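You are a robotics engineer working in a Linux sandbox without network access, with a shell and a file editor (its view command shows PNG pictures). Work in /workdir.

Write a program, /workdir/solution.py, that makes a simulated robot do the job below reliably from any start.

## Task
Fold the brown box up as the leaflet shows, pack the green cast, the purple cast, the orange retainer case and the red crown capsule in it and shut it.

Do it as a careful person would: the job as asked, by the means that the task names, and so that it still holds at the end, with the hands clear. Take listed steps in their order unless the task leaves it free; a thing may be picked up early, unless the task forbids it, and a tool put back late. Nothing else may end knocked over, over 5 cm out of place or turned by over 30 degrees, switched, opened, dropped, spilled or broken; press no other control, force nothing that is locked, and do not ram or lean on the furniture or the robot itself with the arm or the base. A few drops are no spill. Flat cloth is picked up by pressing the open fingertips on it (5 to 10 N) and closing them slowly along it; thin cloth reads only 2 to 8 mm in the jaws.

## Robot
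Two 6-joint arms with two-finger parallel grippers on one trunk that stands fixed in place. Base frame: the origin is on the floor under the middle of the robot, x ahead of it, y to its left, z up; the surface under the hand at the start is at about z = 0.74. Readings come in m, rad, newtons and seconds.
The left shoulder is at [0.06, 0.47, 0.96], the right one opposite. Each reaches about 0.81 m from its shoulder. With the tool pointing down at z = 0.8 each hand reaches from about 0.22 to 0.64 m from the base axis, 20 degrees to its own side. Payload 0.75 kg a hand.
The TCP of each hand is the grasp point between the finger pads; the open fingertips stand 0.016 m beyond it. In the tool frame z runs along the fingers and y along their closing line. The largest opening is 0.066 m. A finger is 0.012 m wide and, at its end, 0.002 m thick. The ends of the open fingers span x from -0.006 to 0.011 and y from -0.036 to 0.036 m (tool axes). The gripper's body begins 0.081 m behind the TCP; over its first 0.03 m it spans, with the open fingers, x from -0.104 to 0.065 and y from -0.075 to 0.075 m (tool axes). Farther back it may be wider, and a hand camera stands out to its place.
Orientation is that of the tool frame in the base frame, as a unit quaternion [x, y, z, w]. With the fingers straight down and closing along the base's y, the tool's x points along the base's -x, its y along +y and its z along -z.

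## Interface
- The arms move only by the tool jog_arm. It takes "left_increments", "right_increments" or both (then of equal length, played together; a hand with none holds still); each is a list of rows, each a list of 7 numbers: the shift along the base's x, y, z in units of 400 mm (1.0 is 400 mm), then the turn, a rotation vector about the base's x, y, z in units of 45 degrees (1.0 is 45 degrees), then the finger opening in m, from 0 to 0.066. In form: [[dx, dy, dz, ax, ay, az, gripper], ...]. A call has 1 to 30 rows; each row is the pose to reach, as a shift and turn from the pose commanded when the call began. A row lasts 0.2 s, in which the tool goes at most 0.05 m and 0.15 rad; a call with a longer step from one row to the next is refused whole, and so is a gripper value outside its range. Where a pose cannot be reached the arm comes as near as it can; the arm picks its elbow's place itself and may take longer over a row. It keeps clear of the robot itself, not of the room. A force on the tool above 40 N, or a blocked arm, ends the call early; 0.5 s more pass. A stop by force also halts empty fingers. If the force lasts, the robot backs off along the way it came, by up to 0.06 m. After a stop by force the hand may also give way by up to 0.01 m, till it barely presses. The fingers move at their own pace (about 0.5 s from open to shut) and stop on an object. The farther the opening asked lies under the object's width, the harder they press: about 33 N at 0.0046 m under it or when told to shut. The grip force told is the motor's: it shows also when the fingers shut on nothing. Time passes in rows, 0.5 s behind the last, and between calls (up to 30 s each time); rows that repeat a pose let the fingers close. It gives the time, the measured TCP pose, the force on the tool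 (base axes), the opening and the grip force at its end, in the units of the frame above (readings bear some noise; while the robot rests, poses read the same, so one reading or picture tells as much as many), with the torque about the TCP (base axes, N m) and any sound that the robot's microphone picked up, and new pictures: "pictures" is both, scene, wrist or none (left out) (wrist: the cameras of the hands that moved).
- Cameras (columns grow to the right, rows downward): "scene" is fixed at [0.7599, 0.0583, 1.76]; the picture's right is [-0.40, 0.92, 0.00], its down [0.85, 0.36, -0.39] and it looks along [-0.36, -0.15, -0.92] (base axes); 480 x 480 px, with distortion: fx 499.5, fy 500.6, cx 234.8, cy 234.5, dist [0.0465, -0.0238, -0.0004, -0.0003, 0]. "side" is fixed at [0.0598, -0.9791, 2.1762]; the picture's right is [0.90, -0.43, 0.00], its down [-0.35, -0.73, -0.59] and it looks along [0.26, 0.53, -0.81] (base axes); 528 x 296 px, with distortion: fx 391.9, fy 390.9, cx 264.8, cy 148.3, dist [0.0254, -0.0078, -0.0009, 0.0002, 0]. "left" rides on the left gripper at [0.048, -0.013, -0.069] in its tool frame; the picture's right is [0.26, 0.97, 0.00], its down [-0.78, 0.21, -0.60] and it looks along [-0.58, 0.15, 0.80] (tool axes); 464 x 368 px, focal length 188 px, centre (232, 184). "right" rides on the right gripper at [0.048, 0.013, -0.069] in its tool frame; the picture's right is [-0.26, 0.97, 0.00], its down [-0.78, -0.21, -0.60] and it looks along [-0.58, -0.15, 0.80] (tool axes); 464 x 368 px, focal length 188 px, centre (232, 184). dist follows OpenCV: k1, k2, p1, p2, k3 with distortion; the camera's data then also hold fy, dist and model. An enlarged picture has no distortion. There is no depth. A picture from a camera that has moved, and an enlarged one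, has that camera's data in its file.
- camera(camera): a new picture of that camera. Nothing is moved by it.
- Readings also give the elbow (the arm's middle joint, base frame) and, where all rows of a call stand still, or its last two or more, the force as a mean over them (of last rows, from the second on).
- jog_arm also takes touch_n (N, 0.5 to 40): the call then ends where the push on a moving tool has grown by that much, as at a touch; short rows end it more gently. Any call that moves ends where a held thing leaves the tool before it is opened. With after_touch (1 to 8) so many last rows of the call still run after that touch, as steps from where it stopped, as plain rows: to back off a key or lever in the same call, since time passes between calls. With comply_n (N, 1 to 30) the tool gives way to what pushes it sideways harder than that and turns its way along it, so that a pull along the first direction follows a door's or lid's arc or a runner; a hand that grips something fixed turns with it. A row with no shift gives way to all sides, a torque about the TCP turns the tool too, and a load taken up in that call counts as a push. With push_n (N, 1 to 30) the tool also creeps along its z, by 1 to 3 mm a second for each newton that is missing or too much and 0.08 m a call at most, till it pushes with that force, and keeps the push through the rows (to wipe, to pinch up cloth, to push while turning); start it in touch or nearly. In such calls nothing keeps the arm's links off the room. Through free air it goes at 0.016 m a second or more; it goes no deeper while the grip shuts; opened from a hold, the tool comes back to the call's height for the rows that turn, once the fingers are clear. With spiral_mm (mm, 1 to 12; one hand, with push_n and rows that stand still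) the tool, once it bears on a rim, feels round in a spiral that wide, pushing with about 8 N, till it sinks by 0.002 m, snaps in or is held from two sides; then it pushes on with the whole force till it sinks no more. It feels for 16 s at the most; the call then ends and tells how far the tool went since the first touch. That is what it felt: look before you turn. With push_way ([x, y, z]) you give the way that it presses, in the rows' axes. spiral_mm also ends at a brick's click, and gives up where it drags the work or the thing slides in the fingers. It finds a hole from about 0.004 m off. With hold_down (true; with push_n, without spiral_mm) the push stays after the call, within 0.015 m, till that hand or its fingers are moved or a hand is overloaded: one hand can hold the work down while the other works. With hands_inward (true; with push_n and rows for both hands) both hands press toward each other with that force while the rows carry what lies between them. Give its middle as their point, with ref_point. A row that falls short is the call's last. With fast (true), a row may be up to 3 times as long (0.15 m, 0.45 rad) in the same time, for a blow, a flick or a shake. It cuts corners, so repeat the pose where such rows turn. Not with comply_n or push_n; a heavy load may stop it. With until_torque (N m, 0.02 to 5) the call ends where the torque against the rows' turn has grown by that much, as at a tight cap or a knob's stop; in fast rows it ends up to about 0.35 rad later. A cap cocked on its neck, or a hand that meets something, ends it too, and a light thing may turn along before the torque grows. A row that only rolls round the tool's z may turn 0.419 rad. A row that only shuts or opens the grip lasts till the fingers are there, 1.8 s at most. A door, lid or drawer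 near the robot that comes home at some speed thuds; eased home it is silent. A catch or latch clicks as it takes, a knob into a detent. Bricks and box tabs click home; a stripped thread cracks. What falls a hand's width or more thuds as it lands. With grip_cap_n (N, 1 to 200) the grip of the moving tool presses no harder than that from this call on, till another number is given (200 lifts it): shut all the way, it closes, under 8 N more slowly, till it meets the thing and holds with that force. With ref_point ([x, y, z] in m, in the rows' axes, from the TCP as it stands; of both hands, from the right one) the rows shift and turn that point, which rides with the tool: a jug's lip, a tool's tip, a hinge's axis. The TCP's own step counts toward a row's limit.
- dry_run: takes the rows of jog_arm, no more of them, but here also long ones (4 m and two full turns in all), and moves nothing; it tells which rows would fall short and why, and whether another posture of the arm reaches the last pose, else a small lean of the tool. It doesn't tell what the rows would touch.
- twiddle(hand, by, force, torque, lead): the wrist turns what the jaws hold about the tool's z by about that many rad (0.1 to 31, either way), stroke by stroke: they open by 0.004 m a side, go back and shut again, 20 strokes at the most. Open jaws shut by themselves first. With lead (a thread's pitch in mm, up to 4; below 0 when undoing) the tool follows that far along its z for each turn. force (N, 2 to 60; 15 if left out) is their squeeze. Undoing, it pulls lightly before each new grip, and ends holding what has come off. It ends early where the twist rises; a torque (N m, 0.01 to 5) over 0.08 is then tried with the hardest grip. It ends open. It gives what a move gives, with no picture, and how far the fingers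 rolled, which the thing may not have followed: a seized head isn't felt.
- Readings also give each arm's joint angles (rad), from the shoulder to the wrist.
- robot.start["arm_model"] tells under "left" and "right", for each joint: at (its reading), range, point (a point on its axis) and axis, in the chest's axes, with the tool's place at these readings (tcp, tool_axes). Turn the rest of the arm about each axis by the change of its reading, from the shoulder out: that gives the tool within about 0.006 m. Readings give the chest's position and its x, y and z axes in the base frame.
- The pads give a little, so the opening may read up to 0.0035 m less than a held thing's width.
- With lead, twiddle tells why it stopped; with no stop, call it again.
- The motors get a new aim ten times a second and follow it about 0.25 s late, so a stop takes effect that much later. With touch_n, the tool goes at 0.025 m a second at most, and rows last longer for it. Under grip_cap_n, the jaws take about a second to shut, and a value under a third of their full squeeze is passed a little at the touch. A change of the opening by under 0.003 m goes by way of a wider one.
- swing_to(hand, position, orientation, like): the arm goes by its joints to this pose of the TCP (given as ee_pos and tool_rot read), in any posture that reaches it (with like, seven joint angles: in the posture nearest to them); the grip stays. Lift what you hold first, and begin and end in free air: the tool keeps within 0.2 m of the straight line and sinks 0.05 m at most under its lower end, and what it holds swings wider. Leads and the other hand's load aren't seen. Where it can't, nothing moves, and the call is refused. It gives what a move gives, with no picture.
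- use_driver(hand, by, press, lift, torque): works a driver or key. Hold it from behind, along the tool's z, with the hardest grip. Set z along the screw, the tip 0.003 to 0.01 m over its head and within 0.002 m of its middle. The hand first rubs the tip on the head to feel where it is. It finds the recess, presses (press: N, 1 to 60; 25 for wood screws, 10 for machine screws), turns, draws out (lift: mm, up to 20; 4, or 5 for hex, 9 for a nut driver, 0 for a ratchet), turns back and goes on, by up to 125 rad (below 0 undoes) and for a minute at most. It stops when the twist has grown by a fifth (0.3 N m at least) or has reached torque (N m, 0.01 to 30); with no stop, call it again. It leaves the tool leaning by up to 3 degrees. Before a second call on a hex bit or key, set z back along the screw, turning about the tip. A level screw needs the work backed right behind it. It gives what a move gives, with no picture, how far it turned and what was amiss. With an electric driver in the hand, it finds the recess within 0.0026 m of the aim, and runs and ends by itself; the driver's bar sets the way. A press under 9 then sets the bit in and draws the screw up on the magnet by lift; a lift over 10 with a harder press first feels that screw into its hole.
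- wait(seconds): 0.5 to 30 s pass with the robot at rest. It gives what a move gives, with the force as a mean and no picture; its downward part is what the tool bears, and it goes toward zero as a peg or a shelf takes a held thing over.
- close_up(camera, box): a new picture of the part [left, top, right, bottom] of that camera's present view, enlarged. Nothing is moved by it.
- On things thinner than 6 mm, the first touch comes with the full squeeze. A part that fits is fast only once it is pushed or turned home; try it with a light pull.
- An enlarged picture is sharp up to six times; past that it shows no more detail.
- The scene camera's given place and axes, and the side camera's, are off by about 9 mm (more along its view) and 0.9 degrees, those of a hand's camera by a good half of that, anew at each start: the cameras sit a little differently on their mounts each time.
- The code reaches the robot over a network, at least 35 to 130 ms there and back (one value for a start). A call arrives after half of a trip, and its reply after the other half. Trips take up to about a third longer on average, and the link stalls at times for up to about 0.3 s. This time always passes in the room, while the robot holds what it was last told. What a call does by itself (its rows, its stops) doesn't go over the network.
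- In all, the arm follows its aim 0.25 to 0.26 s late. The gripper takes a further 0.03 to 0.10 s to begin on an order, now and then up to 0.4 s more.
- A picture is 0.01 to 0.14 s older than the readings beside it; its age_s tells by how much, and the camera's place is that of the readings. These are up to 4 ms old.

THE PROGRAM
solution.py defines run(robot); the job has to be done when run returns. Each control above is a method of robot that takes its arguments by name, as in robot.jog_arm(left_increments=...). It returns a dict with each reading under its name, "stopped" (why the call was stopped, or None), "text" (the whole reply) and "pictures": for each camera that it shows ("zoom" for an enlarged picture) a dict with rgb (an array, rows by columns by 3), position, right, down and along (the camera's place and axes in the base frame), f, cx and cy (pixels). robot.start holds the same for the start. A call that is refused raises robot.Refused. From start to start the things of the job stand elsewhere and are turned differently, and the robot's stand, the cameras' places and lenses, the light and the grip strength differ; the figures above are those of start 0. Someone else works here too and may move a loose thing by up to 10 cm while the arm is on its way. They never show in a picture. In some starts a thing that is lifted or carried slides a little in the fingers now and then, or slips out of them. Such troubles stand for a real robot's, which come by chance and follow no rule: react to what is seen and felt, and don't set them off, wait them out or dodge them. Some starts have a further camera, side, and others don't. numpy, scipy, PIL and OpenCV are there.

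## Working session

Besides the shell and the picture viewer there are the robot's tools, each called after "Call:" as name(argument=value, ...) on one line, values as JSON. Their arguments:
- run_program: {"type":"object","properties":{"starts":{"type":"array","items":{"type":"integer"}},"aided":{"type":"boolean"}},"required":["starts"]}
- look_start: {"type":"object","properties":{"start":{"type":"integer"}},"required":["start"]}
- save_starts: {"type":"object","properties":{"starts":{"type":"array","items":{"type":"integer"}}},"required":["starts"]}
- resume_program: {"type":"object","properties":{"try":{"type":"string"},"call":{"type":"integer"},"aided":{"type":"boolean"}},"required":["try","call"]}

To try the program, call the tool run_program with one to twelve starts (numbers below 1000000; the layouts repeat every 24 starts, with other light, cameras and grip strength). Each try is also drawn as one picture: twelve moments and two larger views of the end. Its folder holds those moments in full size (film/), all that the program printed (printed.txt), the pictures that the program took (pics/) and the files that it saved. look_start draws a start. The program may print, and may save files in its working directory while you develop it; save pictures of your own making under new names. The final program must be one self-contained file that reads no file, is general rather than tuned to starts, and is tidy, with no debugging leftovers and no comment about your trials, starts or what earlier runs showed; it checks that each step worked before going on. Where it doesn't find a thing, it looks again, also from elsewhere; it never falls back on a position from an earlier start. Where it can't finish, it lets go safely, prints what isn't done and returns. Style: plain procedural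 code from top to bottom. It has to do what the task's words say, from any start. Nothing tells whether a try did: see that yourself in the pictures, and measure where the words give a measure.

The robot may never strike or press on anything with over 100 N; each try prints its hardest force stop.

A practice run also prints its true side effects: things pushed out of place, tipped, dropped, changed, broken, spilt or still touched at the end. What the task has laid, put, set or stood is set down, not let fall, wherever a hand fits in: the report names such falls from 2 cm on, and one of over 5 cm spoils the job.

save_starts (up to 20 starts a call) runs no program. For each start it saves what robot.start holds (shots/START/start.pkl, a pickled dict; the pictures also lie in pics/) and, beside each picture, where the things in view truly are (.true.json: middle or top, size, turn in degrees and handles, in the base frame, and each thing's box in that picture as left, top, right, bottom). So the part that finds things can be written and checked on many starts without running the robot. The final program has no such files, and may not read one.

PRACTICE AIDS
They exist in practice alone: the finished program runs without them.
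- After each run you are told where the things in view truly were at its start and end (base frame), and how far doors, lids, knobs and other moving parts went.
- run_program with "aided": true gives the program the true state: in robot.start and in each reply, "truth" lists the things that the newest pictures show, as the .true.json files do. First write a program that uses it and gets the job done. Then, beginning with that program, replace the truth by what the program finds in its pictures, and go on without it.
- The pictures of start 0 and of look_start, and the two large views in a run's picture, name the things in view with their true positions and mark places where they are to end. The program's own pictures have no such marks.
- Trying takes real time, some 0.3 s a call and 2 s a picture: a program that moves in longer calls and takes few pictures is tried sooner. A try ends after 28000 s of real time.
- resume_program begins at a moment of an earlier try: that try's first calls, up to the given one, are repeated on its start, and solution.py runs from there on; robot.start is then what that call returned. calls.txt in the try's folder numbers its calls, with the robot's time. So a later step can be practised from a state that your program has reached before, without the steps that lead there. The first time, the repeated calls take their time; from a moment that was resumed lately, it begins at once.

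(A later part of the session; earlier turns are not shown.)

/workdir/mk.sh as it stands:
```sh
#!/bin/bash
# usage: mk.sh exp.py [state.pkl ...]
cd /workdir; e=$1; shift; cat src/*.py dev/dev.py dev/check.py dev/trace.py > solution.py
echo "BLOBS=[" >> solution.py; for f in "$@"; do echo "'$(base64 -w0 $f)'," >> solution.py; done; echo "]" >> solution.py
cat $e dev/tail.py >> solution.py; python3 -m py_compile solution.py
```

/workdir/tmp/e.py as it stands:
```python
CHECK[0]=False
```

```bash
cd /workdir && cat src/a_arm.py src/b_box.py
```

```text
"""Fold a flat mailer blank into a box, pack four dental items in it and shut it.

A model of the box's panels is fitted to the pictures; the same fit calibrates the arms and the cameras.
Each fold is made with one hand while the other holds the box, and is bent past its angle, as card springs back.
"""
import cv2
import numpy as np
from scipy.optimize import least_squares
from scipy.spatial.transform import Rotation

HANDS = ("left", "right")
OPEN = 0.066
TABLE = 0.74
UP = np.array([0.0, 0.0, 1.0])

# What the program knows at present: the robot, its last reply, both arms and the box.
now = {}


class Trouble(Exception):
    """A step has not worked."""


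def check(condition, complaint):
    if not condition:
        raise Trouble(complaint)


# ---------------------------------------------------------------- arm geometry
# A pose is (point, axes). The point of a hand is midway between the ends of its fingers.

SHOULDER = {"left": np.array([0.06, 0.47, 0.96]), "right": np.array([0.06, -0.47, 0.96])}
UPPER, CRANK, FORE, WRIST = np.hypot(0.06, 0.3), np.arctan2(0.06, 0.3), 0.3, 0.2
TIP = np.array([0.003, 0.0, 0.016])
REACH = 0.597
STIFFNESS = np.array([170.0, 170.0, 250.0, 80.0, 80.0, 20.0])
FRICTION = np.array([0.003, 0.020, 0.008, 0.003, 0.004, 0.003])


def rx(degrees):
    c, s = np.cos(np.radians(degrees)), np.sin(np.radians(degrees))
    return np.array([[1, 0, 0], [0, c, -s], [0, s, c]])


def ry(degrees):
    c, s = np.cos(np.radians(degrees)), np.sin(np.radians(degrees))
    return np.array([[c, 0, s], [0, 1, 0], [-s, 0, c]])


def rz(degrees):
    c, s = np.cos(np.radians(degrees)), np.sin(np.radians(degrees))
    return np.array([[c, -s, 0], [s, c, 0], [0, 0, 1]])


def turn(vector):
    return Rotation.from_rotvec(vector).as_matrix()


def turn_between(first, second):
    return Rotation.from_matrix(second @ first.T).as_rotvec()


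def aim(heading, tilt, roll):
    """Tool axes: pointing down, leant by tilt towards heading, closing line turned by roll."""
    return rz(heading) @ ry(-tilt) @ rz(roll - heading) @ np.diag([-1.0, 1.0, -1.0])


def forward(hand, q):
    """The pose at the angles of the six joints that are used: waist, shoulder, elbow and the wrist's three."""
    d = np.degrees(q)
    waist = rz(d[0])
    fore = waist @ ry(d[1] + d[2])
    axes = fore @ rz(d[3]) @ ry(d[4]) @ rz(d[5])
    wrist = SHOULDER[hand] + UPPER * (waist @ ry(d[1]))[:, 2] + FORE * fore[:, 2]
    return wrist + axes @ (TIP + WRIST * UP), axes


def wrist_offset(hand, pose):
    """The way from the shoulder to the middle of the wrist."""
    return pose[0] - pose[1] @ (TIP + WRIST * UP) - SHOULDER[hand]


def inverse(hand, pose):
    """The joint angles for a pose."""
    w = wrist_offset(hand, pose)
    elbow = np.arccos(np.clip((w @ w - UPPER ** 2 - FORE ** 2) / (2 * UPPER * FORE), -1, 0.9995))
    waist = np.arctan2(w[1], w[0])
    lift = np.arctan2(np.hypot(w[0], w[1]), w[2])
    lift -= np.arctan2(FORE * np.sin(elbow), UPPER + FORE * np.cos(elbow))
    m = (rz(np.degrees(waist)) @ ry(np.degrees(lift + elbow))).T @ pose[1]
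    return np.array([waist, lift, elbow, np.arctan2(m[1, 2], m[0, 2]),
                     np.arccos(np.clip(m[2, 2], -1, 1)), np.arctan2(m[2, 1], -m[2, 0])])


def reachable(hand, pose, margin=0.0):
    q = inverse(hand, pose)
    return (np.linalg.norm(wrist_offset(hand, pose)) < REACH - margin
            and q[1] < 1.39 and q[4] < 2.17 - 5 * margin and abs(q[5]) < 3.0)


def jacobian(hand, q):
    point = forward(hand, q)[0]
    return np.stack([(forward(hand, q + 1e-5 * e)[0] - point) / 1e-5 for e in np.eye(6)], 1)


def sag(q):
    """How far each joint hangs beyond its command."""
    return np.array([0, 0.010 + 0.022 * np.sin(q[1]), 0.007, 0, 0, 0])


# ---------------------------------------------------------------- motion

def read_pose(hand):
    axes = Rotation.from_quat(now["reply"][hand + "_tool_rot"]).as_matrix()
    return np.array(now["reply"][hand + "_ee_pos"]) + axes @ TIP, axes


def read_joints(hand):
    return inverse(hand, read_pose(hand))


def where(hand):
    """The hand's pose with the calibrated joint offsets taken into account."""
    return forward(hand, read_joints(hand) + now[hand]["offset"])


def between(start, end, step=0.035, count=None):
    """Evenly spaced poses after start, up to and with end."""
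    spin = turn_between(start[1], end[1])
    length = max(np.linalg.norm(end[0] - start[0]) / step, np.linalg.norm(spin) / min(0.11, 8 * step))
    count = count or max(1, int(np.ceil(length)))
    return [(start[0] + (end[0] - start[0]) * t, turn(spin * t) @ start[1])
            for t in np.arange(1, count + 1) / count]


def through(hand, poses, step=0.035):
    """Rows from where the hand is through the given poses."""
    path, last = [], where(hand)
    for pose in poses:
        path += between(last, pose, step)
        last = pose
    return path


def commands(hand, path, force):
    """Poses to command so that the soft, sticky joints follow the path and exert the force."""
    wanted = np.array([read_joints(hand)] + [inverse(hand, pose) - now[hand]["offset"] for pose in path])
    way, anchor, result = np.zeros(6), wanted[0].copy(), []
    for i, q in enumerate(wanted[1:]):
        moved = np.abs(q - anchor) > 0.0015
        way[moved], anchor[moved] = np.sign(q - anchor)[moved], q[moved]
        torque = jacobian(hand, q).T @ force[i]
        sense = way if way.any() else np.sign(torque) * (np.abs(torque) > 0.5)
        result.append(forward(hand, q - sag(q) + FRICTION * sense + torque / STIFFNESS))
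    return result


def send(orders, grips, **options):
    """Play commanded poses, in as many calls as they need; tells whether they ran to their end."""
    rows = {hand: [now[hand]["command"]] for hand in orders}
    widths = {hand: [] for hand in orders}
    for i in range(max(map(len, orders.values()))):
        goals = {hand: poses[min(i, len(poses) - 1)] for hand, poses in orders.items()}
        count = 1 + int(max(max(np.linalg.norm(goal[0] - rows[hand][-1][0]) / 0.046,
                                np.linalg.norm(turn_between(rows[hand][-1][1], goal[1])) / 0.14)
                            for hand, goal in goals.items()))
        for hand, goal in goals.items():
            rows[hand] += between(rows[hand][-1], goal, count=count)
            widths[hand] += [grips[hand][min(i, len(grips[hand]) - 1)]] * count
    for first in range(0, max(map(len, widths.values())), 30):
        arguments = {}
        for hand in orders:
            origin, axes = now[hand]["command"]
            part = list(zip(rows[hand][first + 1:first + 31], widths[hand][first:]))
            arguments[hand + "_increments"] = [
                np.r_[(p - r @ TIP - origin + axes @ TIP) / 0.4,
                      turn_between(axes, r) / (np.pi / 4), width].tolist() for (p, r), width in part]
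            now[hand]["command"], now[hand]["grip"] = part[-1]
        now["reply"] = now["robot"].jog_arm(**arguments, **options)
        stopped = now["reply"]["stopped"] or ""
        if stopped or "out of reach" in now["reply"]["text"]:
            for hand in HANDS:
                if hand in orders or hand in stopped:
                    q = read_joints(hand)
                    share = 1 if "force" in stopped else 0.4
                    now[hand].update(command=forward(hand, q - share * sag(q)), sure=False)
            return False
    return True


def follow(paths, grips=None, forces=None, rest=0, **options):
    """Move one hand or both along paths of poses."""
    orders, widths = {}, {}
    for hand, path in paths.items():
        check(all(reachable(hand, pose, -0.004) for pose in path), "a pose is out of the %s hand's reach" % hand)
        force = np.broadcast_to((forces or {}).get(hand, np.zeros(3)), (len(path), 3))
        orders[hand] = commands(hand, path, force)
        orders[hand] += orders[hand][-1:] * rest
        widths[hand] = np.atleast_1d((grips or {}).get(hand, now[hand]["grip"])).tolist()
    return send(orders, widths, **options)


def move(hand, poses, step=0.035, width=None, force=None, **options):
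    """Move one hand in straight lines through the poses."""
    return follow({hand: through(hand, poses, step)}, None if width is None else {hand: width},
                  None if force is None else {hand: force}, **options)


def ease(hand, force):
    """Stay in place with just this force, so that the joints' friction holds the hand."""
    q = read_joints(hand)
    order = forward(hand, q - sag(q) + jacobian(hand, q).T @ force / STIFFNESS)
    send({hand: [order] * 2}, {hand: [now[hand]["grip"]]})


def grip(hand, width, cap=200):
    """Open or shut the fingers where the hand is; gives the opening that they come to."""
    send({hand: [now[hand]["command"]] * 2}, {hand: [width]}, grip_cap_n=cap)
    return opening(hand)


def opening(hand):
    return now["reply"][hand + "_gripper_width"]


def pause(seconds):
    now["reply"] = now["robot"].wait(seconds=seconds)


def swing(hand, pose):
    """Go by the joints to a pose in free air; this also makes the commanded pose known."""
    q = inverse(hand, pose)
    like = np.r_[q[0], q[1] - CRANK, 0, q[2] + CRANK, q[3:]]
    like[[0, 4, 6]] *= 1 if hand == "right" else -1
    now["reply"] = now["robot"].swing_to(
        hand=hand, position=(pose[0] - pose[1] @ TIP).tolist(),
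        orientation=Rotation.from_matrix(pose[1]).as_quat().tolist(), like=like.tolist())
    now[hand].update(command=pose, sure=True)


def park_pose(hand):
    side = 1 if hand == "left" else -1
    return np.array([0.27, 0.42 * side, 0.98]), aim(0, 0, 0)


def begin(robot):
    """Note the state of the robot at the start."""
    now.update(robot=robot, reply=robot.start, angles={}, box=np.array([0.4, 0.0, 0.0]),
               scene={"picture": dict(robot.start["pictures"]["scene"], camera="scene")})
    for hand in HANDS:
        point, axes = read_pose(hand)
        lens, lens_axes = given_pose(robot.start["pictures"][hand])
        now[hand] = {"command": (point, axes), "sure": False, "grip": min(opening(hand), OPEN), "press": 0,
                     "lens": (axes.T @ (lens - point), axes.T @ lens_axes)}
    forget_calibration()


def forget_calibration():
    for camera in HANDS + ("scene",):
        now[camera].update(offset=np.zeros(6), mount=np.zeros(6))

# ---------------------------------------------------------------- the box
# Box axes: x across the base, y from the front wall to the lid, z up from the table.
# The near side is at -x and the far side at +x. Angles are 0 when flat and 90 when shut.

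CARD = 0.003
PANELS = {}
SIDES = {-1: "near", 1: "far"}


def add_panel(name, parent, pivot, axis, corners):
    """A convex piece of card; pivot and corners are millimetres on the flat blank."""
    corners = cv2.convexHull(np.array(corners, "f4"))[:, 0].astype(float) / 1000
    points, tangents, normals, limits = [], [], [-UP, UP], [0, CARD]
    for a, b in zip(corners, np.roll(corners, -1, 0)):
        length = np.linalg.norm(b - a)
        along = (b - a) / length
        normals.append([along[1], -along[0], 0])
        limits.append(along[1] * a[0] - along[0] * a[1])
        for s in np.arange(0.003, length - 0.002, 0.004) if length > 0.009 else []:
            points += [[*(a + along * s), 0], [*(a + along * s), CARD]]
            tangents += [[*along, 0]] * 2
    PANELS[name] = {"parent": parent, "pivot": np.r_[np.array(pivot) / 1000, CARD / 2], "axis": np.r_[axis, 0],
                    "corners": corners, "points": np.reshape(points, (-1, 3)),
                    "tangents": np.reshape(tangents, (-1, 3)), "normals": np.array(normals), "limits": np.array(limits)}


def both(corners):
    """The corners with their mirror images."""
    return corners + [(-x, y) for x, y in corners]


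add_panel("base", None, (0, 0), (1, 0), both([(91.5, 81.6), (91.5, -81.6)]))
add_panel("front wall", "base", (0, -81.6), (-1, 0), both([(93, -81.6), (93, -126.5)]))
add_panel("wall top", "front wall", (0, -126.5), (-1, 0), both([(89.2, -126.5), (89.2, -133.3)]))
add_panel("inner wall", "wall top", (0, -133.3), (-1, 0), both([(89.2, -133.3), (86, -177)]))
add_panel("back wall", "base", (0, 81.6), (1, 0), both([(92, 81.6), (92, 126.5)]))
add_panel("lid", "back wall", (0, 126.5), (1, 0), both([(87.8, 126.5), (87.8, 281)]))
add_panel("flap", "lid", (0, 280.3), (1, 0), both([(82.8, 280.3), (70.9, 318.2)]))
for sign, word in SIDES.items():
    for title, holder, hinge, way, shape in (
            ("side", "base", (91.5, 0), (0, -sign), [(91.5, 79.4), (136.7, 79.4), (136.7, -79.4), (91.5, -79.4)]),
            ("front ear", word + " side", (0, -78.2), (-1, 0),
             [(94.7, -78.2), (135, -78.2), (135, -117.5), (124.9, -137.4), (94.7, -137.4)]),
            ("back ear", word + " side", (0, 78.2), (1, 0),
             [(94.8, 78.2), (135, 78.2), (135, 111.2), (124.9, 131), (94.8, 131)]),
            ("wing", "lid", (86.7, 0), (0, -sign),
             [(86.7, 133), (94.8, 135.4), (102.1, 139.7), (110, 148.3), (117, 159.4), (124.4, 173.8),
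              (124.4, 260), (86.7, 275)]),
            ("tab", "inner wall", (0, -177), (-1, 0), [(32.8, -177), (34.6, -180), (66.3, -180), (67.9, -177)])):
        add_panel(word + " " + title, holder, (sign * hinge[0], hinge[1]), way, [(sign * x, y) for x, y in shape])


def box_pose(place=None):
    x, y, yaw = now["box"] if place is None else place
    return np.array([x, y, TABLE]), rz(np.degrees(yaw))


def at(x, y, z):
    """A point given in box axes, in the base frame."""
    origin, axes = box_pose()
    return origin + axes @ np.array([x, y, z])


def panel_poses(place=None, angles=None):
    """For each panel, the pose that carries its points on the flat blank to where they are."""
    angles = {**now["angles"], **(angles or {})}
    poses = {None: box_pose(place)}
    for name, panel in PANELS.items():
        origin, axes = poses[panel["parent"]]
        bent = axes @ turn(np.radians(angles.get(name, 0)) * panel["axis"])
        poses[name] = origin + (axes - bent) @ panel["pivot"], bent
    del poses[None]
    return poses


def cast_rays(poses, eye, targets):
    """How far along its way to each target a ray meets the box (1 is at the target), and on which face."""
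    nearest, faces = np.full(len(targets), np.inf), np.full(len(targets), -1)
    for i, (name, (origin, axes)) in enumerate(poses.items()):
        normals = PANELS[name]["normals"] @ axes.T
        speed = (targets - eye) @ normals.T
        share = (PANELS[name]["limits"] - normals @ (eye - origin)) / np.where(speed == 0, 1e-12, speed)
        entries = np.where(speed < 0, share, 0)
        enter, leave = entries.max(1), np.where(speed >= 0, share, np.inf).min(1)
        hit = (enter < leave) & (enter < nearest)
        nearest[hit], faces[hit] = enter[hit], 16 * i + entries.argmax(1)[hit]
    return nearest, faces


def edge_points(poses, key="points"):
    """Samples along all edges of all panels, or the edges' directions there."""
    return np.vstack([PANELS[name][key] @ axes.T + origin * (key == "points")
                      for name, (origin, axes) in poses.items()])
```

```bash
cd /workdir && cat src/d_hands.py src/f_fold.py
```

```text
# ---------------------------------------------------------------- what the hands do
# Points and tool axes given to these functions are in box axes; poses are in the base frame.

def placed(point, axes):
    return at(*point), box_pose()[1] @ axes


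def in_box(point):
    origin, axes = box_pose()
    return axes.T @ (point - origin)


def raised(pose, height):
    return pose[0] + height * UP, pose[1]


def backed(pose, distance):
    """The pose, drawn back along the fingers."""
    return pose[0] - distance * pose[1][:, 2], pose[1]


def within_reach(hand, pose):
    """The pose, drawn towards the shoulder if it lies too far."""
    w = wrist_offset(hand, pose)
    return pose[0] - w * max(0, 1 - (REACH - 0.015) / np.linalg.norm(w)), pose[1]


def lean_for(hand, point):
    """Tool axes that lean away from the shoulder as far as the point needs."""
    reach = at(*point) - SHOULDER[hand]
    heading = np.degrees(np.arctan2(reach[1], reach[0]))
    tilt = np.degrees(np.arcsin(np.clip((np.hypot(*reach[:2]) - 0.56) / 0.216, 0.3, 0.7)))
    return box_pose()[1].T @ aim(heading, tilt, heading)


def travel(hand, pose, width, height=0.09):
    """Go up to a safe height, across, and down to the pose."""
    start, end = (within_reach(hand, raised(p, max(0, TABLE + height - p[0][2]))) for p in (where(hand), pose))
    if not now[hand]["sure"]:
        move(hand, [start], 0.025)
        swing(hand, read_pose(hand))
    first, across = through(hand, [start], 0.025), between(start, end)
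    if not all(reachable(hand, row) for row in across):
        # The wrist has to go the long way round.
        halfway = within_reach(hand, ((start[0] + end[0]) / 2, park_pose(hand)[1]))
        across = between(start, halfway) + between(halfway, end)
    path = first + across + between(end, pose, 0.025)
    follow({hand: path}, {hand: [now[hand]["grip"]] * len(first) + [width]})


def press(hand, point, axes, force):
    """Hold the card down with the shut fingers."""
    pose = placed(np.add(point, [0, 0, 0.006 * np.sqrt(1 - axes[2, 2] ** 2)]), axes)
    travel(hand, raised(pose, 0.01), 0.0)
    move(hand, [pose], 0.004)
    now[hand]["press"] = force
    follow({hand: [where(hand)] * 4}, forces={hand: np.outer([0.4, 0.7, 1, 1], -force * UP)}, rest=1)


def release(hand):
    """Take the load off a hand before opening and lifting it, so that the box stays where it is."""
    pose, force, now[hand]["press"] = where(hand), now[hand]["press"], 0
    pinching = now[hand]["grip"] == 0 and opening(hand) > 0.0008
    rows = between(pose, within_reach(hand, backed(pose, 0.05) if pinching else raised(pose, 0.03)), 0.012)
    path = [pose] * (6 if pinching else 3) + rows
    widths = [now[hand]["grip"]] * 3 + [min(OPEN, opening(hand) + 0.025) if pinching else now[hand]["grip"]]
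    follow({hand: path}, {hand: widths}, {hand: np.outer(np.r_[0.6, 0.3, np.zeros(len(path) - 2)], -force * UP)})


def park(hand):
    """Let go, and take the hand out of the way over the top of the box."""
    if now[hand]["press"] or (now[hand]["grip"] == 0 and opening(hand) > 0.0008):
        release(hand)
    if np.linalg.norm(where(hand)[0] - park_pose(hand)[0]) > 0.03 or not now[hand]["sure"]:
        points = edge_points(panel_poses())
        passed = points[:, 1] < where(hand)[0][1] + 0.03 if hand == "right" else points[:, 1] > where(hand)[0][1] - 0.1
        travel(hand, park_pose(hand), OPEN, points[passed, 2].max(initial=TABLE + 0.04) + 0.05 - TABLE)


def drag(goal, contacts):
    """Drag the box to a new place with the hands pressing on it."""
    for hand, point in contacts.items():
        press(hand, point, lean_for(hand, point), 11)
    start = now["box"].copy()
    held = {hand: (in_box(where(hand)[0]), where(hand)[1]) for hand in contacts}
    count = 2 + int(np.abs((goal - start) * [1, 1, 0.15]).max() / 0.008)
    poses = [box_pose(start + (goal - start) * t) for t in np.arange(1, count + 1) / count]
    paths = {hand: [(origin + turned @ point, axes) for origin, turned in poses]
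             for hand, (point, axes) in held.items()}
    for pull in (5, 7, 9, 11):
        forces = {}
        for hand, path in paths.items():
            ways = np.diff([where(hand)[0]] + [point for point, _ in path], axis=0) * [1, 1, 0]
            forces[hand] = pull * ways / (np.linalg.norm(ways, axis=1, keepdims=True) + 1e-4) - 11 * UP
        follow(paths, forces=forces)
        paths = {hand: between(where(hand), path[-1], 0.005) for hand, path in paths.items()
                 if np.linalg.norm((where(hand)[0] - path[-1][0])[:2]) > 0.004}
        if not paths:
            break
    now["box"] = goal.copy()
    for hand in contacts:
        ease(hand, -8 * UP)
        now[hand]["press"] = 8
    for hand in contacts:
        release(hand)


def fingertip(hand, way):
    """Where the inner corner of the finger on the tool's +y (way 1) or -y (way -1) side is."""
    point, axes = where(hand)
    return in_box(point + axes[:, 1] * way * opening(hand) / 2)


def finger_at(point, axes, way, width):
    """The pose that puts that fingertip at the point."""
    return placed(point - axes[:, 1] * way * width / 2, axes)


def polar(point, hinge):
    """Angle and radius of a point about a hinge: a point on it, the way at 0 degrees and the way at 90."""
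    out, up = (point - hinge[0]) @ hinge[1], (point - hinge[0]) @ hinge[2]
    return (np.degrees(np.arctan2(up, out)) + 60) % 360 - 60, np.hypot(out, up)


def on_arc(hinge, angle, radius):
    """The point at this angle and radius about a hinge."""
    return hinge[0] + radius * (np.cos(np.radians(angle)) * hinge[1] + np.sin(np.radians(angle)) * hinge[2])


def catch_edge(hand, hinge, radius, axes):
    """Set the outer finger on the table beside an edge and slide it against the edge, or under it."""
    edge, outward = on_arc(hinge, 0, radius), hinge[1]
    travel(hand, finger_at(edge + 0.009 * outward + 0.016 * UP, axes, -1, OPEN), OPEN)
    move(hand, [finger_at(edge + 0.008 * outward, axes, -1, OPEN)], 0.004, force=-3 * UP)
    start = fingertip(hand, -1)
    end = start - outward * ((start - edge) @ outward + 0.001)
    move(hand, [finger_at(end, axes, -1, OPEN)], 0.003, force=-10 * box_pose()[1] @ outward - 7 * UP, rest=1)
    return polar(fingertip(hand, -1), hinge)


def sweep(hand, hinge, stages):
    """Lead the outer fingertip round a hinge; gives its angle and radius.

    A stage is the angle, the radius, the tool's axes, and the forces towards the hinge and round it.
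    """
    path, forces, way = [], [], np.sign(stages[0][2][:, 1] @ hinge[1])
    for (a0, r0, axes0, *f0), (a1, r1, axes1, *f1) in zip(stages, stages[1:]):
        spin, length = turn_between(axes0, axes1), np.hypot(np.radians(a1 - a0) * r1, r1 - r0)
        count = 1 + int(max(length / (0.004 + r1 / 60), np.linalg.norm(spin) / 0.06))
        for t in np.arange(1, count + 1) / count:
            angle, (inward, onward) = a0 + (a1 - a0) * t, np.add(f0, np.subtract(f1, f0) * t)
            path.append(finger_at(on_arc(hinge, angle, r0 + (r1 - r0) * t), turn(spin * t) @ axes0, way, opening(hand)))
            forces.append(box_pose()[1] @ (on_arc(hinge, angle + 90, onward) - on_arc(hinge, angle, inward)))
    follow({hand: path}, forces={hand: np.array(forces)})
    return polar(fingertip(hand, way), hinge)


def bend(hand, hinge, stages):
    """Sweep, push on until the last angle is reached, and stay there so that the crease sets."""
    goal, radius, axes, inward, onward = stages[-1]
    angle = sweep(hand, hinge, stages)[0]
    for _ in range(3):
        if angle > goal - 2.5:
            break
        onward += min(2.5, 0.7 + 0.2 * (goal - angle))
        angle = sweep(hand, hinge, [(angle, radius, axes, inward, onward), (goal, radius, axes, inward, onward)])[0]
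    ease(hand, box_pose()[1] @ (on_arc(hinge, angle + 90, 0.75 * onward) - hinge[0]))
    pause(14)


def lead(hand, stages):
    """Lead the inner fingertip along straight lines; a stage is its place, the tool's axes, opening and force."""
    path, widths, forces = [], [], []
    for first, second in zip(stages, stages[1:]):
        rows = between(first[:2], second[:2], 0.005)
        for t, (point, axes) in zip(np.arange(1, len(rows) + 1) / len(rows), rows):
            widths.append(first[2] + (second[2] - first[2]) * t)
            path.append(finger_at(point, axes, 1, widths[-1]))
            forces.append(box_pose()[1] @ (first[3] + (second[3] - first[3]) * t))
    return follow({hand: path}, {hand: widths}, {hand: np.array(forces)})


def pinch(hand, pose, width, height=0.09):
    """Come along a panel from beyond its edge and shut the fingers on it."""
    travel(hand, backed(pose, 0.048), width, height)
    move(hand, [pose], 0.012)
    follow({hand: [pose] * 3}, {hand: 0.0}, grip_cap_n=200)
    check_pinch(hand)


def check_pinch(hand):
    check(0.0008 < opening(hand) < 0.014, "the %s hand has no hold of the card" % hand)


def on_panel(name, point, along, angles=None):
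    """The pose of a hand that pinches a panel, from its point and its fingers' way on the flat blank."""
    origin, axes = panel_poses(angles=angles)[name]
    along = along / np.linalg.norm(along)
    return origin + axes @ np.r_[point, CARD / 2], axes @ np.stack([np.cross(-UP, along), -UP, along], 1)


def spread(stages, count):
    """Rows of values that run evenly through the stages."""
    stages = np.array(stages, float)
    steps = np.linspace(0, len(stages) - 1, count * (len(stages) - 1) + 1)[1:]
    return np.stack([np.interp(steps, np.arange(len(stages)), column) for column in stages.T], 1)


# ---------------------------------------------------------------- folding

def crease_sides():
    """Hold the far side down, lift the blank by its near edge and twist the near side, so that both stay raised.

    The edge is lifted by the friction of one fingertip, which the gripper keeps pressed against it.
    """
    place_blank(max(0.375, now["edge"] + 0.115), 0.045, -25)
    spot = (0.112, 0.04, CARD)
    hold("right", spot, lean_for("right", spot), 18)
    hinge, axes = (np.array([0.0915, 0.066, CARD / 2]), -X, UP), ry(-12) @ aim(0, 0, -90)

    def pose(tilt, slope):
        return placed(on_arc(hinge, tilt, 0.183) + ry(slope - 90) @ UP * 0.025, ry(slope - 78) @ axes)

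    catch_edge("left", hinge, 0.2282, axes)
    grip("left", 0.0, cap=4)
    angle, radius = polar(fingertip("left", -1), hinge)
    sweep("left", hinge, [(angle, radius, axes, 6, 0), (7, radius, axes, 6, 1), (40, radius, axes, 6, 2.5)])
    widths = np.linspace(opening("left"), 0, 6)
    follow({"left": between(where("left"), pose(39, 78), count=6)}, {"left": widths}, rest=1, grip_cap_n=200)
    check_pinch("left")
    pause(6)
    follow({"left": [pose(*row) for row in spread([(39, 78), (20, 98)], 12)]})
    pause(3)
    check_pinch("left")
    follow({"left": [pose(*row) for row in spread([(20, 98), (19, 65)], 7)]})
    release("left")
    release("right")
    now["angles"].update({"far side": 18, "near side": 40})
    look()


def fold_side(sign):
    """Get a finger under a side and bend it far past upright, so that it springs back to upright."""
    name, (hand, helper) = SIDES[sign] + " side", HANDS[::-sign]
    place_blank(max(0.375, now["edge"] + 0.11), 0.045, -25)
    along = -0.055 if sign > 0 else 0.06
    hold(helper, (-0.01 * sign, -0.7 * along, CARD), aim(-90 * sign, 33, -90 * sign - 30), 22)
    lean = 12 + max(0, now["box"][0] - 0.375) * 300 * (sign > 0)
    low, high = (ry(tilt * sign) @ aim(90 * sign, lean, 90 * sign) for tilt in (20, 8))
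    hinge, under = (np.array([0.0915 * sign, along, CARD / 2]), sign * X, UP), np.clip(now["angles"][name] - 14, 2, 25)
    travel(hand, finger_at(on_arc(hinge, under, 0.06) + 0.012 * UP, low, -1, OPEN), OPEN)
    bend(hand, hinge, [(under + 10, 0.064, low, 0, 0), (under, 0.056, low, 0, 0), (under, 0.038, low, 5, 0),
                       (under + 16, 0.038, low, 6, 6), (48, 0.036, low, 3, 6), (75, 0.035, high, 0, 5),
                       (130, 0.035, high, 0, 5), (147, 0.035, high, 0, 9)])
    sweep(hand, hinge, [(142, 0.035, high, 0, 4), (76, 0.037, high, 0, 0), (68, 0.06, high, 0, 0)])
    now["angles"].update({name: 89, SIDES[sign] + " front ear": -22, SIDES[sign] + " back ear": -22})
    look()
    check(find_angle([overview(), inspect()], name, np.arange(0, 96, 5)) > 62, "the %s does not stand" % name)
    now["angles"][name] = 89


def fold_ear(sign, end):
    """Pinch an ear and twist it round into the box; end is -1 at the front and 1 at the back."""
    if end < 0:
        hand, name = "right", SIDES[sign] + " front ear"
        place_blank(max(0.385, now["edge"] + 0.075), 0.03, 0)
        hold("left", (0, 0.07, CARD), aim(-90, 40, 0), 16)
    else:
        hand, name = "left", SIDES[sign] + " back ear"
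        place_box()
        hold_front_wall(-0.055 * sign)
    pivot = np.array([0.092 * sign, 0.0782 * end, 0.011])
    tilt = np.degrees(np.arcsin(np.clip((np.hypot(*(at(*pivot) - SHOULDER[hand])[:2]) - 0.57) / 0.216, 0, 0.15)))

    def pose(angle):
        return placed(pivot + rz(angle * sign * end) @ Y * 0.036 * end, aim(-50 * end, tilt, (angle - 90) * sign * end))

    start = max(-12, now["angles"][name])
    pinch(hand, pose(start), 0.055)
    follow({hand: [pose(angle) for angle in np.arange(start + 5, 141, 5)]})
    pause(13)
    check_pinch(hand)
    follow({hand: [pose(angle) for angle in np.arange(133, 80, -7)]})
    release(hand)
    now["angles"][name] = 84


def raise_front_wall():
    """Lift the front edge and plough under it until the front wall stands against the ears."""
    hold("left", (0, 0.04, CARD), aim(-90, 42, 0), 24)
    low, high, hinge = aim(90, 20, 0), aim(90, 10, 0), (np.array([0, -0.0816, CARD / 2]), -Y, UP)
    angle, start = catch_edge("right", hinge, 0.0954, low)
    angle, radius = sweep("right", hinge, [(angle, start, low, 6, 0), (12, start, low, 6.5, 1.5)])
    sweep("right", hinge, [(angle, radius, low, 6, 2), (22, 0.091, low, 5, 3), (40, 0.089, low, 3, 3)])
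    sweep("right", hinge, [(40, 0.089, low, 3, 3), (46, 0.06, low, 3, 4), (60, 0.042, low, 1, 5),
                           (76, 0.04, high, 0, 4)])
    pause(4)
    sweep("right", hinge, [(76, 0.04, high, 0, 2), (60, 0.07, high, 0, 0), (52, 0.115, high, 0, 0)])
    picture = inspect(-0.05)
    check(find_angle([picture, overview()], "front wall", np.arange(0, 91, 4)) > 25, "the front wall stays down")


def roll_inner_wall():
    """Push the inner wall over the ears and down, and pinch it against the front wall until its tabs click."""
    hold("left", (0, 0.04, CARD), aim(-90, 42, 0), 24)
    stages = [(np.array([0, y, z]) / 1000, aim(90, tilt, 0), width / 1000, np.array([0, onward, -down]))
              for y, z, tilt, width, onward, down in (
                  (-168, 52, 24, 0, 0, 0), (-120, 66, 24, 30, 0, 0), (-92, 88, 24, 56, 1, 0), (-75, 87, 24, 56, 6, 3),
                  (-61, 79, 24, 56, 4, 6), (-50, 64, 24, 56, 1, 7), (-48, 55, 22, 42, 0, 7), (-48, 44, 14, 39, 0, 10),
                  (-48, 30, 8, 38, 0, 9), (-51, 17, 2, 35, 0, 6), (-56, 11, 2, 30, 0, 3))]
    travel("right", placed(*stages[0][:2]), 0.0, 0.11)
    lead("right", stages)
    move("right", [placed((0, -0.078, 0.012), aim(90, 4, 0))], 0.003, width=0.0, rest=2)
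    point, clicks = in_box(where("right")[0]), now["reply"]["text"].count("click")
    for force, tilt, cap in ((16, -5, 20), (22, 4, 20), (22, -5, 20), (28, 4, 26), (28, -5, 26), (28, 4, 14)):
        if clicks >= 2:
            break
        follow({"right": between(where("right"), placed(point, aim(90, tilt, 0)), count=4)},
               forces={"right": -force * UP}, rest=1, grip_cap_n=cap)
        clicks += now["reply"]["text"].count("click")
    ease("right", -5 * UP)
    check(clicks, "the tabs do not click into their slots")
    now["angles"].update({"front wall": 90, "wall top": 85, "inner wall": 95,
                          "far front ear": 90, "near front ear": 90})
    look()


def flap_pose(wall, lid, flap):
    """The pose of a hand that pinches the flap, at these angles of the back wall, the lid and the flap."""
    return on_panel("flap", (0, 0.29), -Y, {"back wall": wall, "lid": lid, "flap": flap})


def raise_back_wall():
    """Tip the box to pinch the flap, and lead the lid up until the back wall stands against the ears."""
    place_box()
    hold_front_wall()
    wall, lid = (now["angles"].get(name, 0) for name in ("back wall", "lid"))
    if wall + lid < 20:
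        tip_box([6, 12], 2)
        wall, lid = wall + 12, lid + 10
    pinch("left", flap_pose(wall, lid, 5), OPEN, 0.16)
    tip_box([6, -4], 10)
    path = [flap_pose(*row) for row in spread([(wall, lid, 5), (50, 6, -8), (90, 6, -12)], 12)]
    follow({"left": path}, forces={"left": np.array([-3 * axes[:, 2] for _, axes in path])})
    pause(10)
    check_pinch("left")
    follow({"left": [flap_pose(*row) for row in spread([(90, 6, -12), (46, 6, 0)], 12)]})
    release("left")
    tip_box([0], 14)
    now["angles"].update({"back wall": 41, "lid": 0})
    look_at_lid()
    check(now["angles"]["back wall"] > 25, "the back wall stays down")


def look_at_lid():
    """Measure how far the back wall has sprung back with the lid."""
    park("left")
    pictures = [overview()]
    find_angle(pictures, "back wall", np.arange(0, 92, 2))
    track(pictures, ("back wall",), (8, 4, 3))


def fold_wing(sign):
    """Pinch a wing from beyond the lid's edge and twist it far past square."""
    name = SIDES[sign] + " wing"
    hold_front_wall()
    look_at_lid()

    def pose(angle, wall):
        along = -Y - np.interp(angle, [30, 120], [0, 0.6]) * sign * X
        return on_panel(name, (0.109 * sign, 0.245), along, {name: angle, "back wall": wall})

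    # The lid is led to a slope at which the wrist has room for the whole twist.
    start, slope = (now["angles"].get(name, 0), now["angles"]["back wall"]), 46 + 6 * sign
    pinch("left", pose(*start), OPEN, 0.26)
    follow({"left": [pose(*row) for row in spread([start, (start[0] / 2 + 77, slope), (155, slope)], 15)]})
    pause(12)
    check_pinch("left")
    follow({"left": [pose(*row) for row in spread([(155, slope), (92, slope - 2 * sign)], 9)]})
    release("left")
    now["angles"].update({name: 87, "lid": -3})


def fold_flap():
    """Pinch the flap and bend it past square."""
    hold_front_wall()
    look_at_lid()
    wall, lid, flap = (now["angles"].get(name, 0) for name in ("back wall", "lid", "flap"))
    # If the flap leans away from the hand, the fingers come from above and straighten it.
    lean = max(0, wall + lid + flap - 85)
    start = wall, lid + lean / 12, flap - lean * 13 / 12
    pinch("left", flap_pose(*start), OPEN, 0.26)
    follow({"left": [flap_pose(*row) for row in spread([start, (35, 8, 50), (25, 8, 100)], 13)]})
    pause(6)
    check_pinch("left")
    follow({"left": [flap_pose(*row) for row in spread([(25, 8, 100), (43, 5 + lid / 3, 55)], 10)]})
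    release("left")
    now["angles"].update({"back wall": 41, "lid": max(-2, lid - 10), "flap": 56})
    park("left")
    park("right")
    look_at_lid()
```

```bash
cd /workdir && cat src/e_find.py src/g_pack.py src/i_run.py src/c_things.py
```

```text
# ---------------------------------------------------------------- finding and placing the box

# Views of the flat blank for the right hand: place over the base, heading, tilt, roll.
VIEWS = [((0.0, -0.03, 0.21), 50, 12, 60), ((0.0, -0.06, 0.13), 90, 30, 90), ((0.03, -0.09, 0.10), 130, 25, 100),
         ((-0.05, -0.05, 0.12), 10, 35, 60), ((-0.03, -0.08, 0.12), 50, 10, -10), ((0.0, -0.05, 0.14), 80, 35, 155)]
X, Y = np.eye(3)[:2]


def wide_views():
    """Pictures of the table: from the scene camera first, then from each hand."""
    yield take("scene")
    for hand, side in (("right", 1), ("left", -1)):
        travel(hand, (np.array([0.38, -0.3 * side, 1.08]), aim(0, 0, 90 * side)), OPEN)
        picture = take(hand)
        park(hand)
        yield picture


def find_box(span=45):
    """Park the hands and search the table for the box; gives the picture that shows it."""
    for hand in HANDS:
        park(hand)
    for picture in wide_views():
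        score, place = match_box(picture, now["box"], span)
        if score > 0.6:
            if (np.abs(place - now["box"]) > [0.008, 0.008, 0.06]).any():
                now["box"] = place
            return picture
    raise Trouble("the box is not to be seen")


def find_table_edge(picture):
    """How far ahead the table begins: the first place behind which all is bright."""
    xs = np.arange(0.14, 0.38, 0.002)
    red = from_above(picture, xs, np.arange(-0.15, 0.3, 0.01), TABLE)[..., 0]
    dark = red < 0.5 * np.percentile(red[-20:], 75)
    dark = cv2.morphologyEx(dark.astype("u1"), cv2.MORPH_OPEN, np.ones((3, 1)))
    edges = xs[::-1][dark[::-1].argmax(0)]
    edges = edges[edges < 0.35]
    return np.percentile(edges, 85) if len(edges) > 5 else 0.3


def survey():
    """Find the blank and calibrate both arms and all cameras on its outline."""
    forget_calibration()
    for hand in HANDS:
        swing(hand, park_pose(hand))
    plain, tips = find_box(180), {}
    pictures = [overview()]
    for hand, side in (("right", 1), ("left", -1)):
        views = []
        for (x, y, z), heading, tilt, roll in VIEWS:
            point = at(0, 0.0 if side > 0 else 0.06, 0) + [x, y * side, z]
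            pose = within_reach(hand, (point, aim(heading * side, tilt, roll * side)))
            if reachable(hand, pose):
                move(hand, [pose], width=OPEN, rest=1)
                pictures.append(take(hand))
                if len(views) < 3:
                    views.append(fingertip_views(hand, pictures[-1]))
        tips[hand] = find_fingertips(hand, pictures[-1], views)
        move(hand, [park_pose(hand)])
    pictures.append(overview())
    agreeing = calibrate(pictures, tips, (30, 24, 14, 8, 5, 4))
    check(min(agreeing) > 40 and 0.7 < agreeing[-1] / agreeing[0] < 1.4, "the pictures of the blank do not agree")
    check(all(np.abs(now[hand]["mount"][3:]).max() < 0.035 for hand in HANDS), "the fingertips are not seen rightly")
    now["edge"] = find_table_edge(plain)


def look():
    """Find the box afresh, with the hands out of the way."""
    picture = find_box()
    track([overview() if picture["camera"] == "scene" else picture], (), (18, 10, 5, 3))


def inspect(back=0.0):
    """A picture of the box from the right hand, from in front and above."""
    pose = within_reach("right", placed((0, back - 0.16, 0.16), aim(90, 0, 90)))
    travel("right", pose, OPEN, 0.16)
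    pause(0.5)
    return take("right")


def refine():
    """Make sure that the box which a hand holds is where it was thought to be, and note its small shift."""
    before = now["box"].copy()
    agreeing = sum(track([overview()], (), (10, 5, 3)).values())
    if agreeing < 40 or (np.abs(now["box"] - before) > [0.012, 0.012, 0.08]).any():
        now["box"] = before
        check(sum(track([take("left"), take("right")], (), (5, 3)).values()) > 40, "the box is not where it was")


def confirm():
    """Make sure that the box has not been moved; for a tiny shift, the look without a hand in the way counts."""
    before = now["box"].copy()
    refine()
    if (np.abs(now["box"] - before) < [0.005, 0.005, 0.03]).all():
        now["box"] = before


def hold(hand, point, axes, force):
    """Press on the box at this point, unless the hand already does."""
    if now[hand]["press"] and np.linalg.norm(where(hand)[0] - at(*point)) > 0.02:
        release(hand)
    if not now[hand]["press"]:
        press(hand, point, axes, force)
        refine()


def place_blank(x, y, yaw):
    """Drag the blank to where both hands reach what comes next."""
    goal, tolerance = np.array([x, y, np.radians(yaw)]), np.array([0.008, 0.01, 0.07])
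    for attempt in range(4):
        if (np.abs(goal - now["box"]) < tolerance * (1 + 0.15 * attempt)).all():
            return
        for hand in HANDS:
            park(hand)
        beyond = np.clip((goal - now["box"]) * (0.12 + 0.2 * attempt), -1.5 * tolerance, 1.5 * tolerance)
        drag(goal + beyond, {"right": (0, -0.11, CARD), "left": (0, 0.19, CARD)})
        look()
    check((np.abs(goal - now["box"]) < 2 * tolerance).all(), "the blank does not slide to its place")


def hold_front_wall(x=0.0):
    """Pinch the front wall with the right hand, this far from its middle, and press the box down."""
    pose = placed((x, -0.0782, 0.016), ry(220 * x) @ aim(90, 0, 0))
    if now["right"]["press"] and np.linalg.norm(where("right")[0] - pose[0]) > 0.02:
        release("right")
    if not now["right"]["press"]:
        pinch("right", pose, 0.035)
        move("right", [pose], force=-14 * UP)
        now["right"]["press"] = 14
        refine()


def tip_box(angles, force):
    """Tip the box about its front edge with the hand that holds the front wall."""
    poses = [placed(rx(max(0, angle - 6)) @ [0, 0.0048, 0.016] - 0.083 * Y, aim(90, angle, 0)) for angle in angles]
    move("right", poses, 0.008, force=-force * UP)
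    now["right"]["press"] = force


def place_box():
    """Tow the box by its front wall to where the hands reach its back, its lid and all of its inside."""
    goal, axes = np.array([max(0.385, now["edge"] + 0.075), -0.025, np.radians(-3)]), aim(90, 0, 0)
    for _ in range(2):
        if (np.abs(goal - now["box"]) < [0.012, 0.012, 0.052]).all():
            return
        for hand in HANDS:
            park(hand)
        pinch("right", placed((0, -0.0782, 0.016), axes), 0.035)
        point, now["box"] = in_box(where("right")[0]), goal.copy()
        move("right", [raised(where("right"), 0.003), raised(placed(point, axes), 0.003), placed(point, axes)], 0.008)
        look()
    check((np.abs(goal - now["box"]) < [0.02, 0.02, 0.09]).all(), "the box does not slide to its place")


# ---------------------------------------------------------------- packing

# Where each thing goes in the box, clear of the room that the wings and the flap will need.
CELLS = {"green cast": (-0.038, 0.042), "purple cast": (0.038, 0.042),
         "orange retainer case": (-0.038, -0.031), "red crown capsule": (0.038, -0.029)}
GRIP_HEIGHT, CARRY_HEIGHT = 0.0115, 0.072


def thing_views():
    """Pictures of the tray and the box: from the hand where it is, from the scene camera, then from elsewhere."""
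    yield take("right")
    park("right")
    yield close_view(np.array([0.42, -0.17, TABLE]), 0.3)
    over_box = now["box"][0], now["box"][1] - 0.09, 90
    for x, y, roll in ((0.42, -0.38, 90), over_box, (0.3, -0.25, 0), (0.5, -0.2, -130)):
        travel("right", within_reach("right", (np.array([x, y, TABLE + 0.16]), aim(0, 0, roll))), OPEN, 0.16)
        yield take("right")


def search(name):
    """The place of a thing, from the first picture that shows it well, or else from the best one."""
    best = None, np.inf
    for picture in thing_views():
        best = min(best, find_thing(name, picture), key=lambda found: found[1])
        if best[1] < 0.0013:
            break
    check(best[1] < 0.003, "the %s is not to be seen" % name)
    return best[0]


def is_packed(name, picture):
    """Whether the picture shows the thing in its cell, and out of the way of the wings and the flap."""
    place, misfit = find_thing(name, picture)
    if misfit > 0.003:
        return False
    points = next(iter(THINGS[name].values()))[0] @ rz(np.degrees(place[2])).T + [place[0], place[1], FLOOR]
    x, y, _ = np.array([in_box(point) for point in points]).T
    near_cell = np.linalg.norm(in_box(np.r_[place[:2], FLOOR])[:2] - CELLS[name]) < 0.016
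    return near_cell and np.abs(x).max() < 0.082 and -0.068 < y.min() and y.max() < 0.084


def grasp_pose(place, tilt):
    """The fingers close along the thing's x axis, and the hand leans across it, away from the shoulder."""
    reach = place[:2] - SHOULDER["right"][:2]
    lowest = np.degrees(np.arctan2(reach[1], reach[0])) - 65
    roll = (np.degrees(place[2]) + 90 - lowest) % 180 + lowest
    return np.r_[place[:2], TABLE + GRIP_HEIGHT], aim(roll, tilt, roll)


def pick(name, place, tilt):
    """Look at the thing from close by until it lies under the hand, and take it; gives the hand's pose."""
    for _ in range(4):
        if name == "red crown capsule":
            place[2] = (place[2] + np.pi / 4) % (np.pi / 2) - np.pi / 4
        pose = grasp_pose(place, tilt)
        if np.linalg.norm(where("right")[0] - backed(pose, 0.06)[0]) < 0.008 \
                and np.linalg.norm(turn_between(where("right")[1], pose[1])) < 0.15:
            break
        travel("right", backed(pose, 0.06), OPEN, 0.085)
        pause(0.5)
        place, misfit = find_thing(name, take("right"))
        check(misfit < 0.0035, "the %s is no longer where it was" % name)
    move("right", [backed(pose, 0.035)], 0.008)
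    move("right", [pose], 0.008)
    check(grip("right", 0.0, cap=22) > 0.018, "the fingers have missed the %s" % name)
    return where("right")


def carry(name, poses, step, force=None):
    """Move with a thing in the right hand, and make sure that it is still there."""
    unhindered = move("right", poses, step, force=force)
    if not unhindered:
        pause(2)
    check(opening("right") > 0.018, "the %s has slipped from the fingers" % name)
    check(unhindered, "the %s has met something on its way" % name)


def over(pose):
    """The pose at the height at which a thing clears the walls."""
    return raised(pose, TABLE + CARRY_HEIGHT - pose[0][2])


def set_down(name, pose):
    """Lower the thing until it bears on the ground, let go and draw back."""
    carry(name, [over(pose), raised(pose, 0.012)], 0.01)
    carry(name, [raised(pose, -0.001)], 0.004, -4 * UP)
    grip("right", min(OPEN, opening("right") + 0.012))
    move("right", [backed(where("right"), 0.09)], 0.012)
    grip("right", OPEN)


def pack(name):
    """Bring a thing to its cell; if the box is gone meanwhile, put the thing back."""
    look()
    place_box()
    place = search(name)
    tilt = 10 + max(0, now["box"][0] - 0.385) * 280
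    source = pick(name, place, tilt)
    cell = (*CELLS[name], source[0][2] - TABLE), aim(90, tilt, 90)
    try:
        carry(name, [over(source)], 0.012)
        carry(name, [over(placed(*cell))], 0.02)
        confirm()
        set_down(name, placed(*cell))
    except Trouble:
        if opening("right") > 0.018:
            set_down(name, source)
        raise
    check(any(is_packed(name, picture) for picture in thing_views()), "the %s does not lie in its place" % name)


# ---------------------------------------------------------------- the job

def job():
    """The steps in their order: what each does, and the call that does it."""
    steps = [("find the blank", survey), ("crease the sides", crease_sides),
             ("fold up the far side", fold_side, 1), ("fold up the near side", fold_side, -1),
             ("turn in the far front ear", fold_ear, 1, -1), ("turn in the near front ear", fold_ear, -1, -1),
             ("raise the front wall", raise_front_wall), ("roll the inner wall over", roll_inner_wall),
             ("turn in the far back ear", fold_ear, 1, 1), ("turn in the near back ear", fold_ear, -1, 1),
             ("raise the back wall", raise_back_wall),
             ("fold the far wing", fold_wing, 1), ("fold the near wing", fold_wing, -1), ("fold the flap", fold_flap)]
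    return steps + [("pack the " + name, pack, name) for name in CELLS] + [("shut the lid", shut_lid)]


def do(title, step, *arguments):
    """Do a step; where its checks fail, let go, look again and repeat it. Tells whether it is done."""
    for attempt in range(5):
        try:
            if attempt:
                look()
            step(*arguments)
            return True
        except (Trouble, now["robot"].Refused) as trouble:
            print("Trying to %s: %s." % (title, trouble))
    return False


def run(robot):
    begin(robot)
    steps = job()
    while steps and do(*steps[0]):
        steps.pop(0)
    for hand in HANDS:
        try:
            park(hand)
        except (Trouble, robot.Refused) as trouble:
            print("The %s hand is not parked: %s." % (hand, trouble))
    print("Not done: %s." % ", ".join(step[0] for step in steps) if steps else "The box is packed and shut.")


# ---------------------------------------------------------------- the things to pack
# A thing's x axis is the line along which the fingers close on it. A shape is a set of
# points, each with the way it has to face to be seen (zero if any way will do).

FLOOR = TABLE + 0.004


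def shape(*layers):
    """Points from half outlines in millimetres, each given with its heights."""
    points = [(x, y * side, z) for half, heights in layers for x, y in half for z in heights for side in (-1, 1)]
    return np.array(points) / 1000, np.zeros((len(points), 3))


CAST = [(27.5, 20.5), (17.5, 31), (-10, 27), (-24, 14), (-27.5, 0)], (0, 11.5)
ARCH = [(24, 24), (19, 27), (8, 26), (-6, 20), (-16, 12), (-22, 3)]
CASE = [(24, 25), (21, 28), (2, 27.5), (-9, 24.5), (-18, 17), (-23, 8), (-25, 0)], (1, 25)
LABEL = shape(([(19.7, 19.7), (-19.7, 19.7)], (22,)))
WALL = shape(([(20, 19)], (0, 21)))[0]
WALLS = (np.vstack([WALL @ rz(a).T for a in range(0, 360, 90)]),
         np.repeat([rz(a)[:, 0] for a in range(0, 360, 90)], len(WALL), 0))

# The colours and shapes by which each thing is known.
THINGS = {"green cast": {"green": shape(CAST, (ARCH, (24,)))},
          "purple cast": {"purple": shape(CAST)},
          "orange retainer case": {"orange": shape(CASE), "glossy orange": shape(CASE)},
          "red crown capsule": {"white": LABEL, "shaded white": LABEL, "red": WALLS}}


def colour_mask(picture, colour):
    """The pixels of one colour, judged against the table's white."""
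    levels = np.log(picture["smooth"] + 4)
    darkest = levels.min(2)
    levels -= np.median(levels[darkest > np.percentile(darkest, 88)], 0)
    red, blue, bright = levels[..., 0] - levels[..., 1], levels[..., 2] - levels[..., 1], levels.max(2)
    pale = (red > -0.05) & (red < 0.13) & (np.abs(blue - 0.03) < 0.13)
    masks = {"green": (red + blue < -0.16) & (red < -0.07) & (blue < 0.02) & (red > -0.33) & (bright > -1.7),
             "purple": (blue + 0.6 * red > 0.22) & (red > -0.1) & (blue > 0.12 + 0.35 * red) & (bright > -1.9),
             "orange": ((red - blue > 0.8) | (red > 0.36)) & (blue < -0.2) & (bright > -1.3),
             "glossy orange": (((red - blue > 0.7) | (red > 0.33) | (bright > -0.08))
                               & (red > 0.17) & (blue < -0.2) & (bright > -1.5)),
             "red": (red > 0.4) & (blue > -0.12),
             "white": pale & (bright > -0.25),
             "shaded white": pale & (bright > -0.55)}
    return cv2.morphologyEx(masks[colour].astype("u1"), cv2.MORPH_OPEN, np.ones((3, 3)))


def fit_shape(picture, pixels, points, normals):
    """The place (x, y, yaw) at which a shape best fills a patch of pixels, and the misfit in metres."""
    pose = camera_pose(picture)
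    ways = np.array([rz(a)[:2, 0] for a in range(0, 360, 12)]).T
    extent = (pixels @ ways).max(0) + 0.5
    ray = pose[1] @ np.r_[(pixels.mean(0) - [picture["cx"], picture["cy"]]) / picture["f"], 1]
    depth = (FLOOR + 0.015 - pose[0][2]) / min(ray[2], -0.01)
    middle = (pose[0] + depth * ray)[:2]
    if np.abs(middle - [0.42, -0.1]).max() > 0.38:
        return None, np.inf

    def errors(place):
        axes = rz(np.degrees(place[2]))
        moved = points @ axes.T + [place[0], place[1], FLOOR]
        facing = ((pose[0] - moved) * (normals @ axes.T)).sum(1)
        seen = project(picture, pose, moved[facing >= min(0, facing.max())])[0]
        return ((seen @ ways).max(0) - extent) * depth / picture["f"] * 1000

    starts = [np.r_[middle, yaw] for yaw in np.radians(np.arange(0, 360, 30))]
    if min(np.abs(errors(x)).mean() for x in starts) > 20:
        return None, np.inf
    fit = min((least_squares(errors, x, loss="soft_l1", x_scale=[0.001, 0.001, 0.04], max_nfev=12) for x in starts),
              key=lambda fit: fit.cost)
    return fit.x, np.abs(fit.fun).mean() / 1000


def find_thing(name, picture):
    """The best place for a thing in a picture, and the misfit."""
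    best = None, np.inf
    tooth = int(0.01 * picture["f"] / (camera_pose(picture)[0][2] - FLOOR))
    for colour, (points, normals) in THINGS[name].items():
        mask = colour_mask(picture, colour)
        joined = cv2.dilate(mask, np.ones((tooth, tooth))) if colour == "purple" else mask
        _, labels, stats, _ = cv2.connectedComponentsWithStats(joined)
        for label in 1 + np.argsort(-stats[1:, cv2.CC_STAT_AREA])[:6]:
            patch = (labels == label).astype("u1")
            rim = cv2.findContours(patch, cv2.RETR_EXTERNAL, cv2.CHAIN_APPROX_SIMPLE)[0][0]
            least = max(25, (0.4 if colour == "red" else 0.75) * cv2.contourArea(cv2.convexHull(rim)))
            if least < cv2.contourArea(rim) < mask.size / 6:
                hull = cv2.convexHull(cv2.findNonZero(mask * patch))[:, 0].astype(float)
                best = min(best, fit_shape(picture, hull, points, normals), key=lambda found: found[1])
        if best[1] < 0.001:
            break
    return best
```

```bash
cd /workdir && awk 'length>120' src/*.py; ./mk.sh tmp/e.py; timeout 500 python3 dev/reach.py 6; cp -r src bak/src_056; cat src/*.py > solution.py; python3 -m py_compile solution.py && wc solution.py; python3 -m pyflakes solution.py 2>&1 | head
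```

```text
 1505  9263 70141 solution.py
python3.13: No module named pyflakes
```

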